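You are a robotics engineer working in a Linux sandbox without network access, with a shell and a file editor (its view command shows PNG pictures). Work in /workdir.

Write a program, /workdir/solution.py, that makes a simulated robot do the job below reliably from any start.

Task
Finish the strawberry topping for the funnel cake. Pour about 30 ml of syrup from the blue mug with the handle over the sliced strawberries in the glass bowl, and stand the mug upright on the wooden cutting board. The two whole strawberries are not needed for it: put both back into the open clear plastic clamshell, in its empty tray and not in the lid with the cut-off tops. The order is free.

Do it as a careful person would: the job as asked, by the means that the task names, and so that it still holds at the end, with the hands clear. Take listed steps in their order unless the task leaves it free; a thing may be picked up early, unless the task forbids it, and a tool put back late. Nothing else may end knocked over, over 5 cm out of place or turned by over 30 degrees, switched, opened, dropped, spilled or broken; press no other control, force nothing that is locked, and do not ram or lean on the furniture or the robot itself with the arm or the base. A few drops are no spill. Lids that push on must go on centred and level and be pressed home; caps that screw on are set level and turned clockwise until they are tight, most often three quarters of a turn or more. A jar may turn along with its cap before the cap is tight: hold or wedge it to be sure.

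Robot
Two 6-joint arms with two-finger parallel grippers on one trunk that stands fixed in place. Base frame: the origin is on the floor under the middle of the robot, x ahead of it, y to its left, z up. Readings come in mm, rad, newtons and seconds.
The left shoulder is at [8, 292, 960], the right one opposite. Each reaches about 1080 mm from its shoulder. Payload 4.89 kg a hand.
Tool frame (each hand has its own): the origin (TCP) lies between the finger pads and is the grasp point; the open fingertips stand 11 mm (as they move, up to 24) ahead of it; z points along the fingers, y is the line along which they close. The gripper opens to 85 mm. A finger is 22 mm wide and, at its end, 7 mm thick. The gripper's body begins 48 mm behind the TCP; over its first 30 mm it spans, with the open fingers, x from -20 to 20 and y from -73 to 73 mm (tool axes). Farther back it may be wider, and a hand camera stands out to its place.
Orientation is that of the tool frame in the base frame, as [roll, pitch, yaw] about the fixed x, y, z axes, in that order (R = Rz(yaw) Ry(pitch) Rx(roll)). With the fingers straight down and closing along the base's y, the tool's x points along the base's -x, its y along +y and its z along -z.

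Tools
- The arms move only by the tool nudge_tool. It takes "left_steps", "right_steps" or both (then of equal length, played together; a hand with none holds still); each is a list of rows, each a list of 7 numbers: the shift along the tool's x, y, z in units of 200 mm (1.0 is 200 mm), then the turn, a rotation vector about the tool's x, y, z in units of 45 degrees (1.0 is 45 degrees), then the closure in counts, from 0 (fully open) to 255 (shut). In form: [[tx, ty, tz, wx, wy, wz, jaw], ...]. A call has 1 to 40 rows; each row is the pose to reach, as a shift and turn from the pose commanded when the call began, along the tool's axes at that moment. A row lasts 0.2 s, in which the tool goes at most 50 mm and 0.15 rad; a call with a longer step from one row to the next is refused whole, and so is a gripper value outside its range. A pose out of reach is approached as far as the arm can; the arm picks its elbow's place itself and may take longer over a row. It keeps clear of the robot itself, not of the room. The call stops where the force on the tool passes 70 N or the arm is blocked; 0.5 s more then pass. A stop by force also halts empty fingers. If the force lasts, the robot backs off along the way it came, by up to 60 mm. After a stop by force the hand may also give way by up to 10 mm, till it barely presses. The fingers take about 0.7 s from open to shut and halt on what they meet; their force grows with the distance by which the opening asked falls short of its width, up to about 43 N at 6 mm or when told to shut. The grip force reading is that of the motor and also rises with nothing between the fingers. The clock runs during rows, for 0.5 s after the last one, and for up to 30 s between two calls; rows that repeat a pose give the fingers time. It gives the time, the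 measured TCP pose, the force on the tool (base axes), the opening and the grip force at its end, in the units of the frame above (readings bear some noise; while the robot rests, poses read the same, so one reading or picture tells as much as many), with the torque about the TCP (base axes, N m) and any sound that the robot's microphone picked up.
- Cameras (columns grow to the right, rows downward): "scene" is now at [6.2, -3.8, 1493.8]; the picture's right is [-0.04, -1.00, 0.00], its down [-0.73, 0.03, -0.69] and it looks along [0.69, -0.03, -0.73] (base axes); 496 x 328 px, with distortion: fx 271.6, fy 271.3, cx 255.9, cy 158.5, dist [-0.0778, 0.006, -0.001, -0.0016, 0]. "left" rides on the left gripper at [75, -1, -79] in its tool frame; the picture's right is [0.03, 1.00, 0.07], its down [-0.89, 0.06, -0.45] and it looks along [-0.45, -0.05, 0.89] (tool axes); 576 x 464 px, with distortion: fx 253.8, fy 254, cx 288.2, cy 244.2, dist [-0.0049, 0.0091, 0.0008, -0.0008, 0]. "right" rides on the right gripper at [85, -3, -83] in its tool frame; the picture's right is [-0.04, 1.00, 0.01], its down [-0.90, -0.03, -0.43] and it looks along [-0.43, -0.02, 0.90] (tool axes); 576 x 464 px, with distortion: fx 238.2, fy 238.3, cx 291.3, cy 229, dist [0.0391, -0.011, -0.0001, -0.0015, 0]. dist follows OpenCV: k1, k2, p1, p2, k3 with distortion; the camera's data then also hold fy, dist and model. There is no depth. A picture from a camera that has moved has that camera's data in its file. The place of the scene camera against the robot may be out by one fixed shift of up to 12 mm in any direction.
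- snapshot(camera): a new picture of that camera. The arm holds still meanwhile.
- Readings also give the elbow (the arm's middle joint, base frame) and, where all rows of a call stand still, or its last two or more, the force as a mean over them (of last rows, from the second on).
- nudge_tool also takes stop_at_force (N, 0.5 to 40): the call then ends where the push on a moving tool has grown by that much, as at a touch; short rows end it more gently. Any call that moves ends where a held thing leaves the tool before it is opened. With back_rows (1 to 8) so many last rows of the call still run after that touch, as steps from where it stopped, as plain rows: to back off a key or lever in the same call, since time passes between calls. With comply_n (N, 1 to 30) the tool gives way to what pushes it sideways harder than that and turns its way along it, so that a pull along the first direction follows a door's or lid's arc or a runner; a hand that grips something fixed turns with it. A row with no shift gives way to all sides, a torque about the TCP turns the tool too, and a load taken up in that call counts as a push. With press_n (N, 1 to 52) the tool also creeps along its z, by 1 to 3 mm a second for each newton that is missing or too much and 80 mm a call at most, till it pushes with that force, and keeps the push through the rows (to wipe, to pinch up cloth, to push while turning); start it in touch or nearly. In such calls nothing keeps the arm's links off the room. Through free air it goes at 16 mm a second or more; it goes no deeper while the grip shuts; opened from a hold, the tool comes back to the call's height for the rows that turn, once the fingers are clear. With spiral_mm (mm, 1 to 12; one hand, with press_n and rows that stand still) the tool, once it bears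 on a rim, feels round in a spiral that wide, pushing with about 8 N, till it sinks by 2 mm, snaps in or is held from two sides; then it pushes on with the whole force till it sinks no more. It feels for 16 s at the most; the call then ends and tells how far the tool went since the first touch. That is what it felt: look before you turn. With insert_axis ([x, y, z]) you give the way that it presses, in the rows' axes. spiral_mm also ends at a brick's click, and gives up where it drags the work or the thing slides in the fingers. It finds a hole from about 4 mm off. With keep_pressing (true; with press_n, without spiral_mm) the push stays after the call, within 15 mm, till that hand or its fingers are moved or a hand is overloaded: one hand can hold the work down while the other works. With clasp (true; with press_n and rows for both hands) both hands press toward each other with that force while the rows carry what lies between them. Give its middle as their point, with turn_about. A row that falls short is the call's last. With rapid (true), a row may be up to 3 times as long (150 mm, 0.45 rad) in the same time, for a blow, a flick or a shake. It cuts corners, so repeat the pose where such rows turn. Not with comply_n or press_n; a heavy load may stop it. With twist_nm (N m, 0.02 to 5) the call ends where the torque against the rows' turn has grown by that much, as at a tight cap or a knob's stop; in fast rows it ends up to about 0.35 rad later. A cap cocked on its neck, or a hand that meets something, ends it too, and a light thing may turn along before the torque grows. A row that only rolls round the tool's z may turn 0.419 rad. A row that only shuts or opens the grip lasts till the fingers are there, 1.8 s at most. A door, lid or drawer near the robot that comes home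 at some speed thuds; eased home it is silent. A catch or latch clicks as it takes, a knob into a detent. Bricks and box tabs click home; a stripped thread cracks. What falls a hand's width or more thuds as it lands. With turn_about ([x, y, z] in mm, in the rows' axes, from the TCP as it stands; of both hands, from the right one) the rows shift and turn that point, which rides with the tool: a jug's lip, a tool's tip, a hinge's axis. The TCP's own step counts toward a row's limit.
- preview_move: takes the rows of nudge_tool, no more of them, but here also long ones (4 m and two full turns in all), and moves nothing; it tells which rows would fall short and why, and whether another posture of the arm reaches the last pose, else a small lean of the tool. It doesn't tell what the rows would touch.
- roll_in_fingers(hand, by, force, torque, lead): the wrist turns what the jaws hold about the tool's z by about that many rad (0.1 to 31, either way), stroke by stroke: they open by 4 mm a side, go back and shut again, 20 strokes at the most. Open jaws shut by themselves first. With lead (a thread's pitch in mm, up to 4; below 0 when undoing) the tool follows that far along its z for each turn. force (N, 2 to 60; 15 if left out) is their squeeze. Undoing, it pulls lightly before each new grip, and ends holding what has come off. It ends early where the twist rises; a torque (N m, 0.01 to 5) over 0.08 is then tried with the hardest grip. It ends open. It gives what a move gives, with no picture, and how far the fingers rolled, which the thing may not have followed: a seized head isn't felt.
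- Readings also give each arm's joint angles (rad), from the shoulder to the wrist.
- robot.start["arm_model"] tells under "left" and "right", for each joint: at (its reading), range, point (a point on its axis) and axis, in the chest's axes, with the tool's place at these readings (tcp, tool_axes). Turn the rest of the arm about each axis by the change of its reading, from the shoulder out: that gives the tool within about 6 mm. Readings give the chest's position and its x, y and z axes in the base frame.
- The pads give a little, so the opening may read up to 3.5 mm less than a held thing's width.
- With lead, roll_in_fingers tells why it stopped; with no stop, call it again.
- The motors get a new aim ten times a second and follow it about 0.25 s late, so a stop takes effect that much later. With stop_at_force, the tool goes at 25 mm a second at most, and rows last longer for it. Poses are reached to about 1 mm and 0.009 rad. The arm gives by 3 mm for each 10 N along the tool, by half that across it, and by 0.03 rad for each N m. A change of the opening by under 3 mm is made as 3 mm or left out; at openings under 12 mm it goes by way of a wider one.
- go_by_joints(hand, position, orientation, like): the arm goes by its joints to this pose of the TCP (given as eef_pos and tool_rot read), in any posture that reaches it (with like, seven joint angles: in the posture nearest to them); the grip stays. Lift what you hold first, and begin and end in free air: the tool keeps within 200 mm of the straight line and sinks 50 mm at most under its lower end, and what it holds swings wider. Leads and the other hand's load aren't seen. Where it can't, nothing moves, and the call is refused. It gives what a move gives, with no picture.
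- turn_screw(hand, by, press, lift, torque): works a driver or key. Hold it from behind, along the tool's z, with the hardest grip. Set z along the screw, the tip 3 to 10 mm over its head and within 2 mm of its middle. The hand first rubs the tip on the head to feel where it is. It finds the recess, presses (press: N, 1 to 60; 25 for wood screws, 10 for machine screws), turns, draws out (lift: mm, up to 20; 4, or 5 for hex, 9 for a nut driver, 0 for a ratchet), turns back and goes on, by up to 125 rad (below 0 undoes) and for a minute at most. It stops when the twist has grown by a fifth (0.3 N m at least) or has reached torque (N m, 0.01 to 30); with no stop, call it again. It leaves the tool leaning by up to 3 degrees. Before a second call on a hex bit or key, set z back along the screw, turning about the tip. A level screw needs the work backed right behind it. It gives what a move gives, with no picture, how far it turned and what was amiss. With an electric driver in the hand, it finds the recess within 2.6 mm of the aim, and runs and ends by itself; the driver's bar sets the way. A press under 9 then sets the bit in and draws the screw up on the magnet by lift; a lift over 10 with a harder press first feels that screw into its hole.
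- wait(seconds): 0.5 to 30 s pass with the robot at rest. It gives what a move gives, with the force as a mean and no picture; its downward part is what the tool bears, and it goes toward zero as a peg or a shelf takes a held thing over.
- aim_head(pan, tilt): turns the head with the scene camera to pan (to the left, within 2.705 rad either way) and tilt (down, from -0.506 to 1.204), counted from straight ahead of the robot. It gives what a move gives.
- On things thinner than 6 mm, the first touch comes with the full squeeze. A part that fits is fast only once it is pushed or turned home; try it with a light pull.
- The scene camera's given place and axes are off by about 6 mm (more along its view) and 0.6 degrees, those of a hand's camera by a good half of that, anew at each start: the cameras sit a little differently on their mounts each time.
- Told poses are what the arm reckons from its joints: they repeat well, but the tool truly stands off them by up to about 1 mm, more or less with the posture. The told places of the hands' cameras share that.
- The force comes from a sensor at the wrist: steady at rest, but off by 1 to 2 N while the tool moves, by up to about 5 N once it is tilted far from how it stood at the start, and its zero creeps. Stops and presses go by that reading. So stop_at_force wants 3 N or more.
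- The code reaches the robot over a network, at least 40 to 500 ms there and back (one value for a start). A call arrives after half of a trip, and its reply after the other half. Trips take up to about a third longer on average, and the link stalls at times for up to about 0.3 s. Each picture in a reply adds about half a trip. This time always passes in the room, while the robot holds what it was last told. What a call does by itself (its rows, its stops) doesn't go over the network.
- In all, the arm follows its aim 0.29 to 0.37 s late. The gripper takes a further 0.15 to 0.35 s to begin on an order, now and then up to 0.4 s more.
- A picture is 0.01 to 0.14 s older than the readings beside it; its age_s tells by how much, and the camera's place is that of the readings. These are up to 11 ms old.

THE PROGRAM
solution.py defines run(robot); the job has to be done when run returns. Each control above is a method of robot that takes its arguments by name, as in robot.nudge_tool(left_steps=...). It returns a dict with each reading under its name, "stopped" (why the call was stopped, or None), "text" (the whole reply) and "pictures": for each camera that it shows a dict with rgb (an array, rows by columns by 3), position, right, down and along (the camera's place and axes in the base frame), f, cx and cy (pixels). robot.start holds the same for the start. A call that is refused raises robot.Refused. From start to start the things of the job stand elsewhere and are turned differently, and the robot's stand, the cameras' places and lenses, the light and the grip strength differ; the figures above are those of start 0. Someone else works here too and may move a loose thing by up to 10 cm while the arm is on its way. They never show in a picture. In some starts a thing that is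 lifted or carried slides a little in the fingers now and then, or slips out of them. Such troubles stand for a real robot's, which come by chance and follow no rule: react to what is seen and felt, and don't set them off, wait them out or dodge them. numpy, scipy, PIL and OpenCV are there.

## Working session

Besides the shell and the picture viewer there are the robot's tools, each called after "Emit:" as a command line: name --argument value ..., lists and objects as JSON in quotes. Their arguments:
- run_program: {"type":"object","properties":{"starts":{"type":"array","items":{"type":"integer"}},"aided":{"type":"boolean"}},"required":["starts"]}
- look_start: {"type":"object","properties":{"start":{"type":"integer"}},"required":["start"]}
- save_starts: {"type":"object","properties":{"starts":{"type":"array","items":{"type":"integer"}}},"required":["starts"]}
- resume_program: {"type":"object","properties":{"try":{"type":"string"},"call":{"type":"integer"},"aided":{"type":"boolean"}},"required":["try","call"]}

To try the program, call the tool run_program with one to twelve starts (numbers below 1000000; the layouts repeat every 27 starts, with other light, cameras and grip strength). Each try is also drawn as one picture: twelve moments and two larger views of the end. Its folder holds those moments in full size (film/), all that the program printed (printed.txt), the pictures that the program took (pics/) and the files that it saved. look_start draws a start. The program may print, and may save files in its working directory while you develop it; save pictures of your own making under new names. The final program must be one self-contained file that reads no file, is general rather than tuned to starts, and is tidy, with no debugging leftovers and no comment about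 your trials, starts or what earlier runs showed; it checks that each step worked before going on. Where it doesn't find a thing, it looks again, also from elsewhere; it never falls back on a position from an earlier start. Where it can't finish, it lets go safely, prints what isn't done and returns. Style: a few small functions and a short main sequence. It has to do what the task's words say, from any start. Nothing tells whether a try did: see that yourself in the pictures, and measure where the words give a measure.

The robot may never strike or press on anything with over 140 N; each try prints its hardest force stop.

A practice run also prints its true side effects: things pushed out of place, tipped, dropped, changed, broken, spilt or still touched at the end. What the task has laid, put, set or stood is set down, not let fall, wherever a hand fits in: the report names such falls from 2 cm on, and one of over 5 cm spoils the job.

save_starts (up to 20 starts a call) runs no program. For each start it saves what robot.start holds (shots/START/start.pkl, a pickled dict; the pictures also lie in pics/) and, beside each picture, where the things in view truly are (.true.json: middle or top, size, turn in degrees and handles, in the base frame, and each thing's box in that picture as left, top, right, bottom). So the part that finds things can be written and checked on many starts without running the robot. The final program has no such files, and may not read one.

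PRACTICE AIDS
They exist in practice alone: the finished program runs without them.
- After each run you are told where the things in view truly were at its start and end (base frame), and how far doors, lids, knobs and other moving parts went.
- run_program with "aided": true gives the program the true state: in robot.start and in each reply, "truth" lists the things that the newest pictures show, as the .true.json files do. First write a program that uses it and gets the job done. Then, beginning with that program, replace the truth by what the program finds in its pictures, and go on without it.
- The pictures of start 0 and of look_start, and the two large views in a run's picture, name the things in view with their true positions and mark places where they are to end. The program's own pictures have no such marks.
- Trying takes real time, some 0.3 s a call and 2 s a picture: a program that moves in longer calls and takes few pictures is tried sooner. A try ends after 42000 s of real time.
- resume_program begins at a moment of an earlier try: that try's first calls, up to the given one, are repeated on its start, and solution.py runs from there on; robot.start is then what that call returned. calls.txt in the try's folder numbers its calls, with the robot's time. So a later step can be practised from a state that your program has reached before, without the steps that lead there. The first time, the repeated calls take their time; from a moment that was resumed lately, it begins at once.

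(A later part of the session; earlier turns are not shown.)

View /workdir/dev/m2.png

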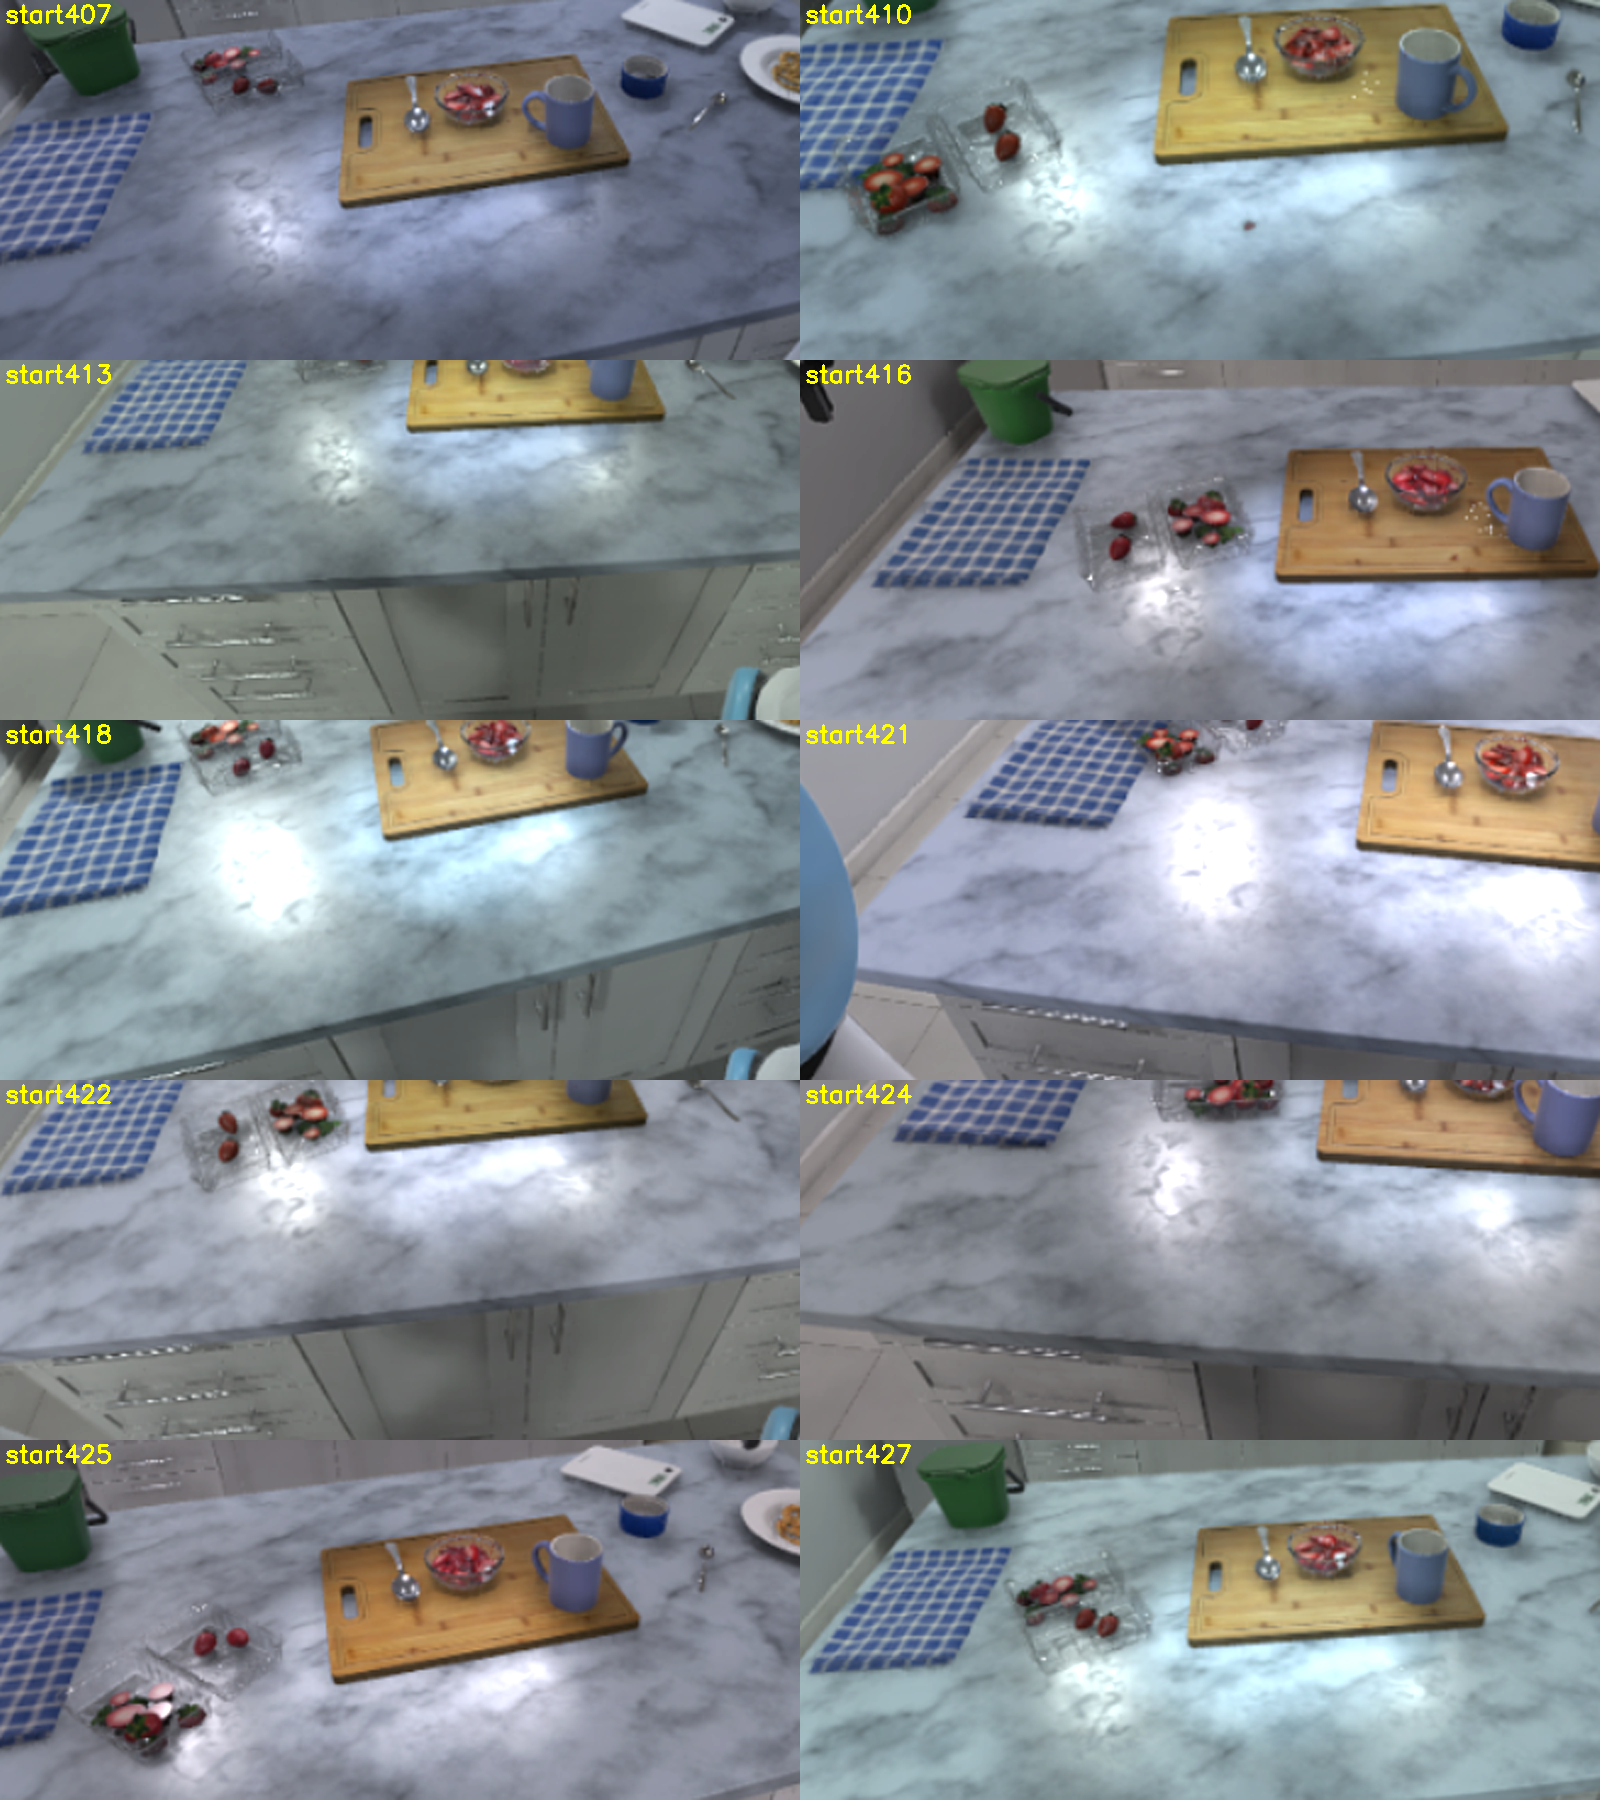

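```bash
cd /workdir && python3 - <<'E'
import glob, numpy as np, cv2
ims=[]
for s in (413,418,421,422,424):
    f=sorted(glob.glob(f'runs/037_start{s}/film/*.png'))[-1]
    im=cv2.imread(f)[80:220,100:560]
    im=cv2.resize(im,None,fx=2.2,fy=2.2,interpolation=cv2.INTER_CUBIC)
    im=np.clip(im*1.2,0,255).astype(np.uint8)
    cv2.putText(im,str(s),(5,22),0,0.8,(0,255,255),2); ims.append(im)
cv2.imwrite('dev/m3.png',np.vstack(ims))
E
cmp solution.py runs/037_start407/solution.py && echo "solution.py is the one that ran"
```

```text
solution.py is the one that ran
```

View /workdir/dev/m3.png

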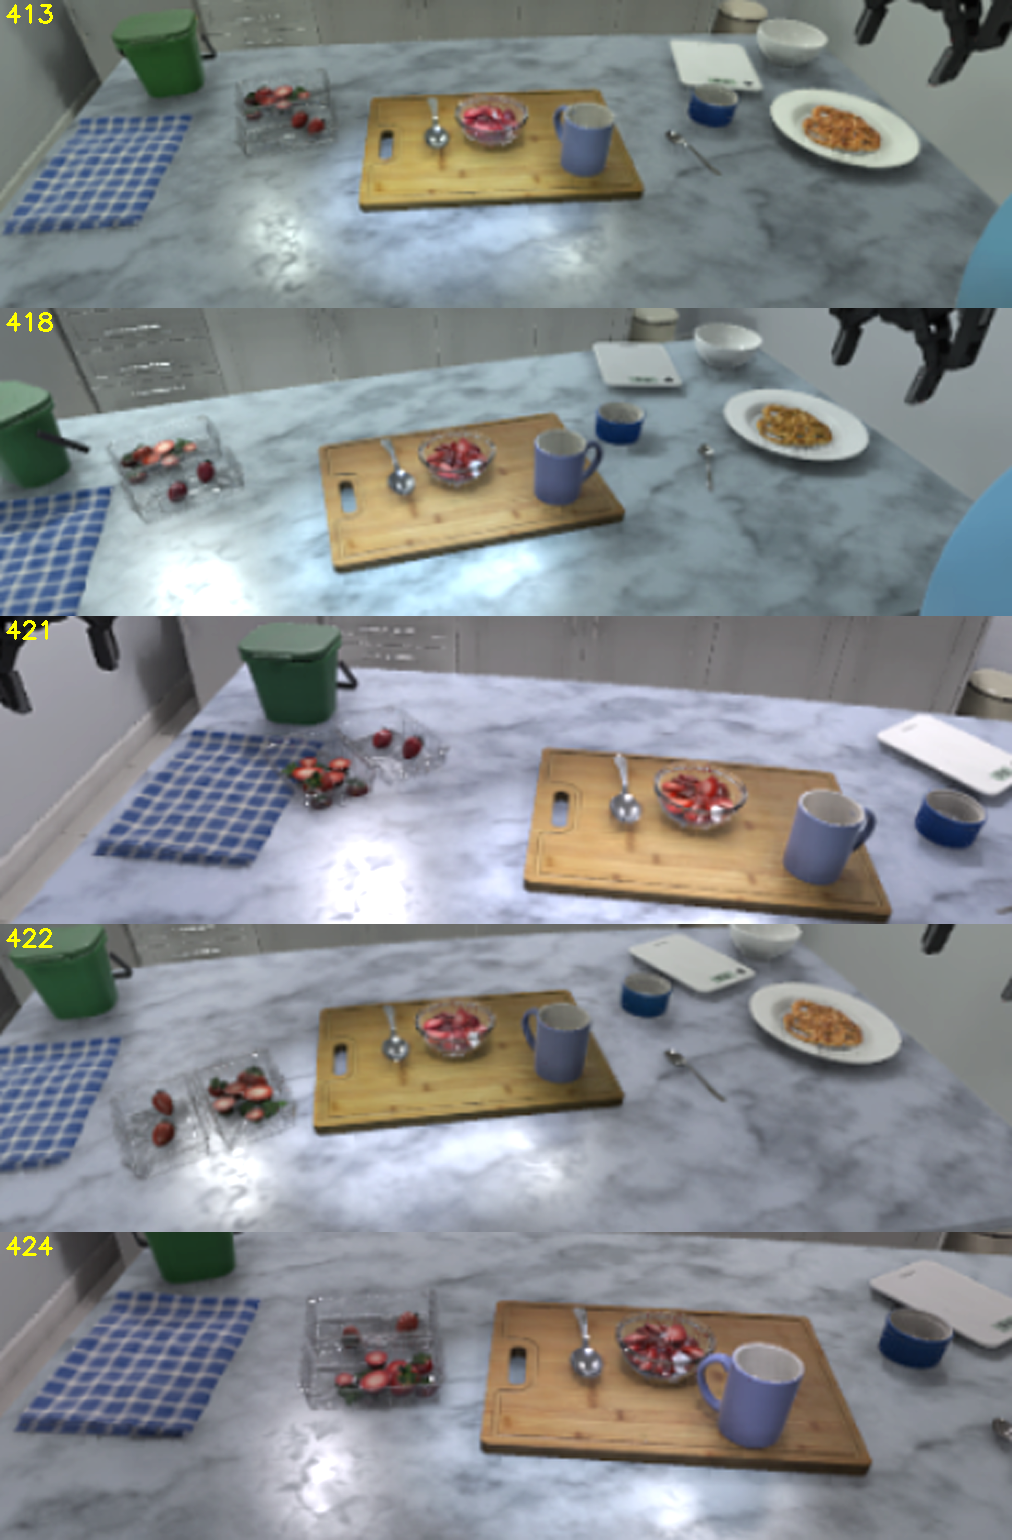

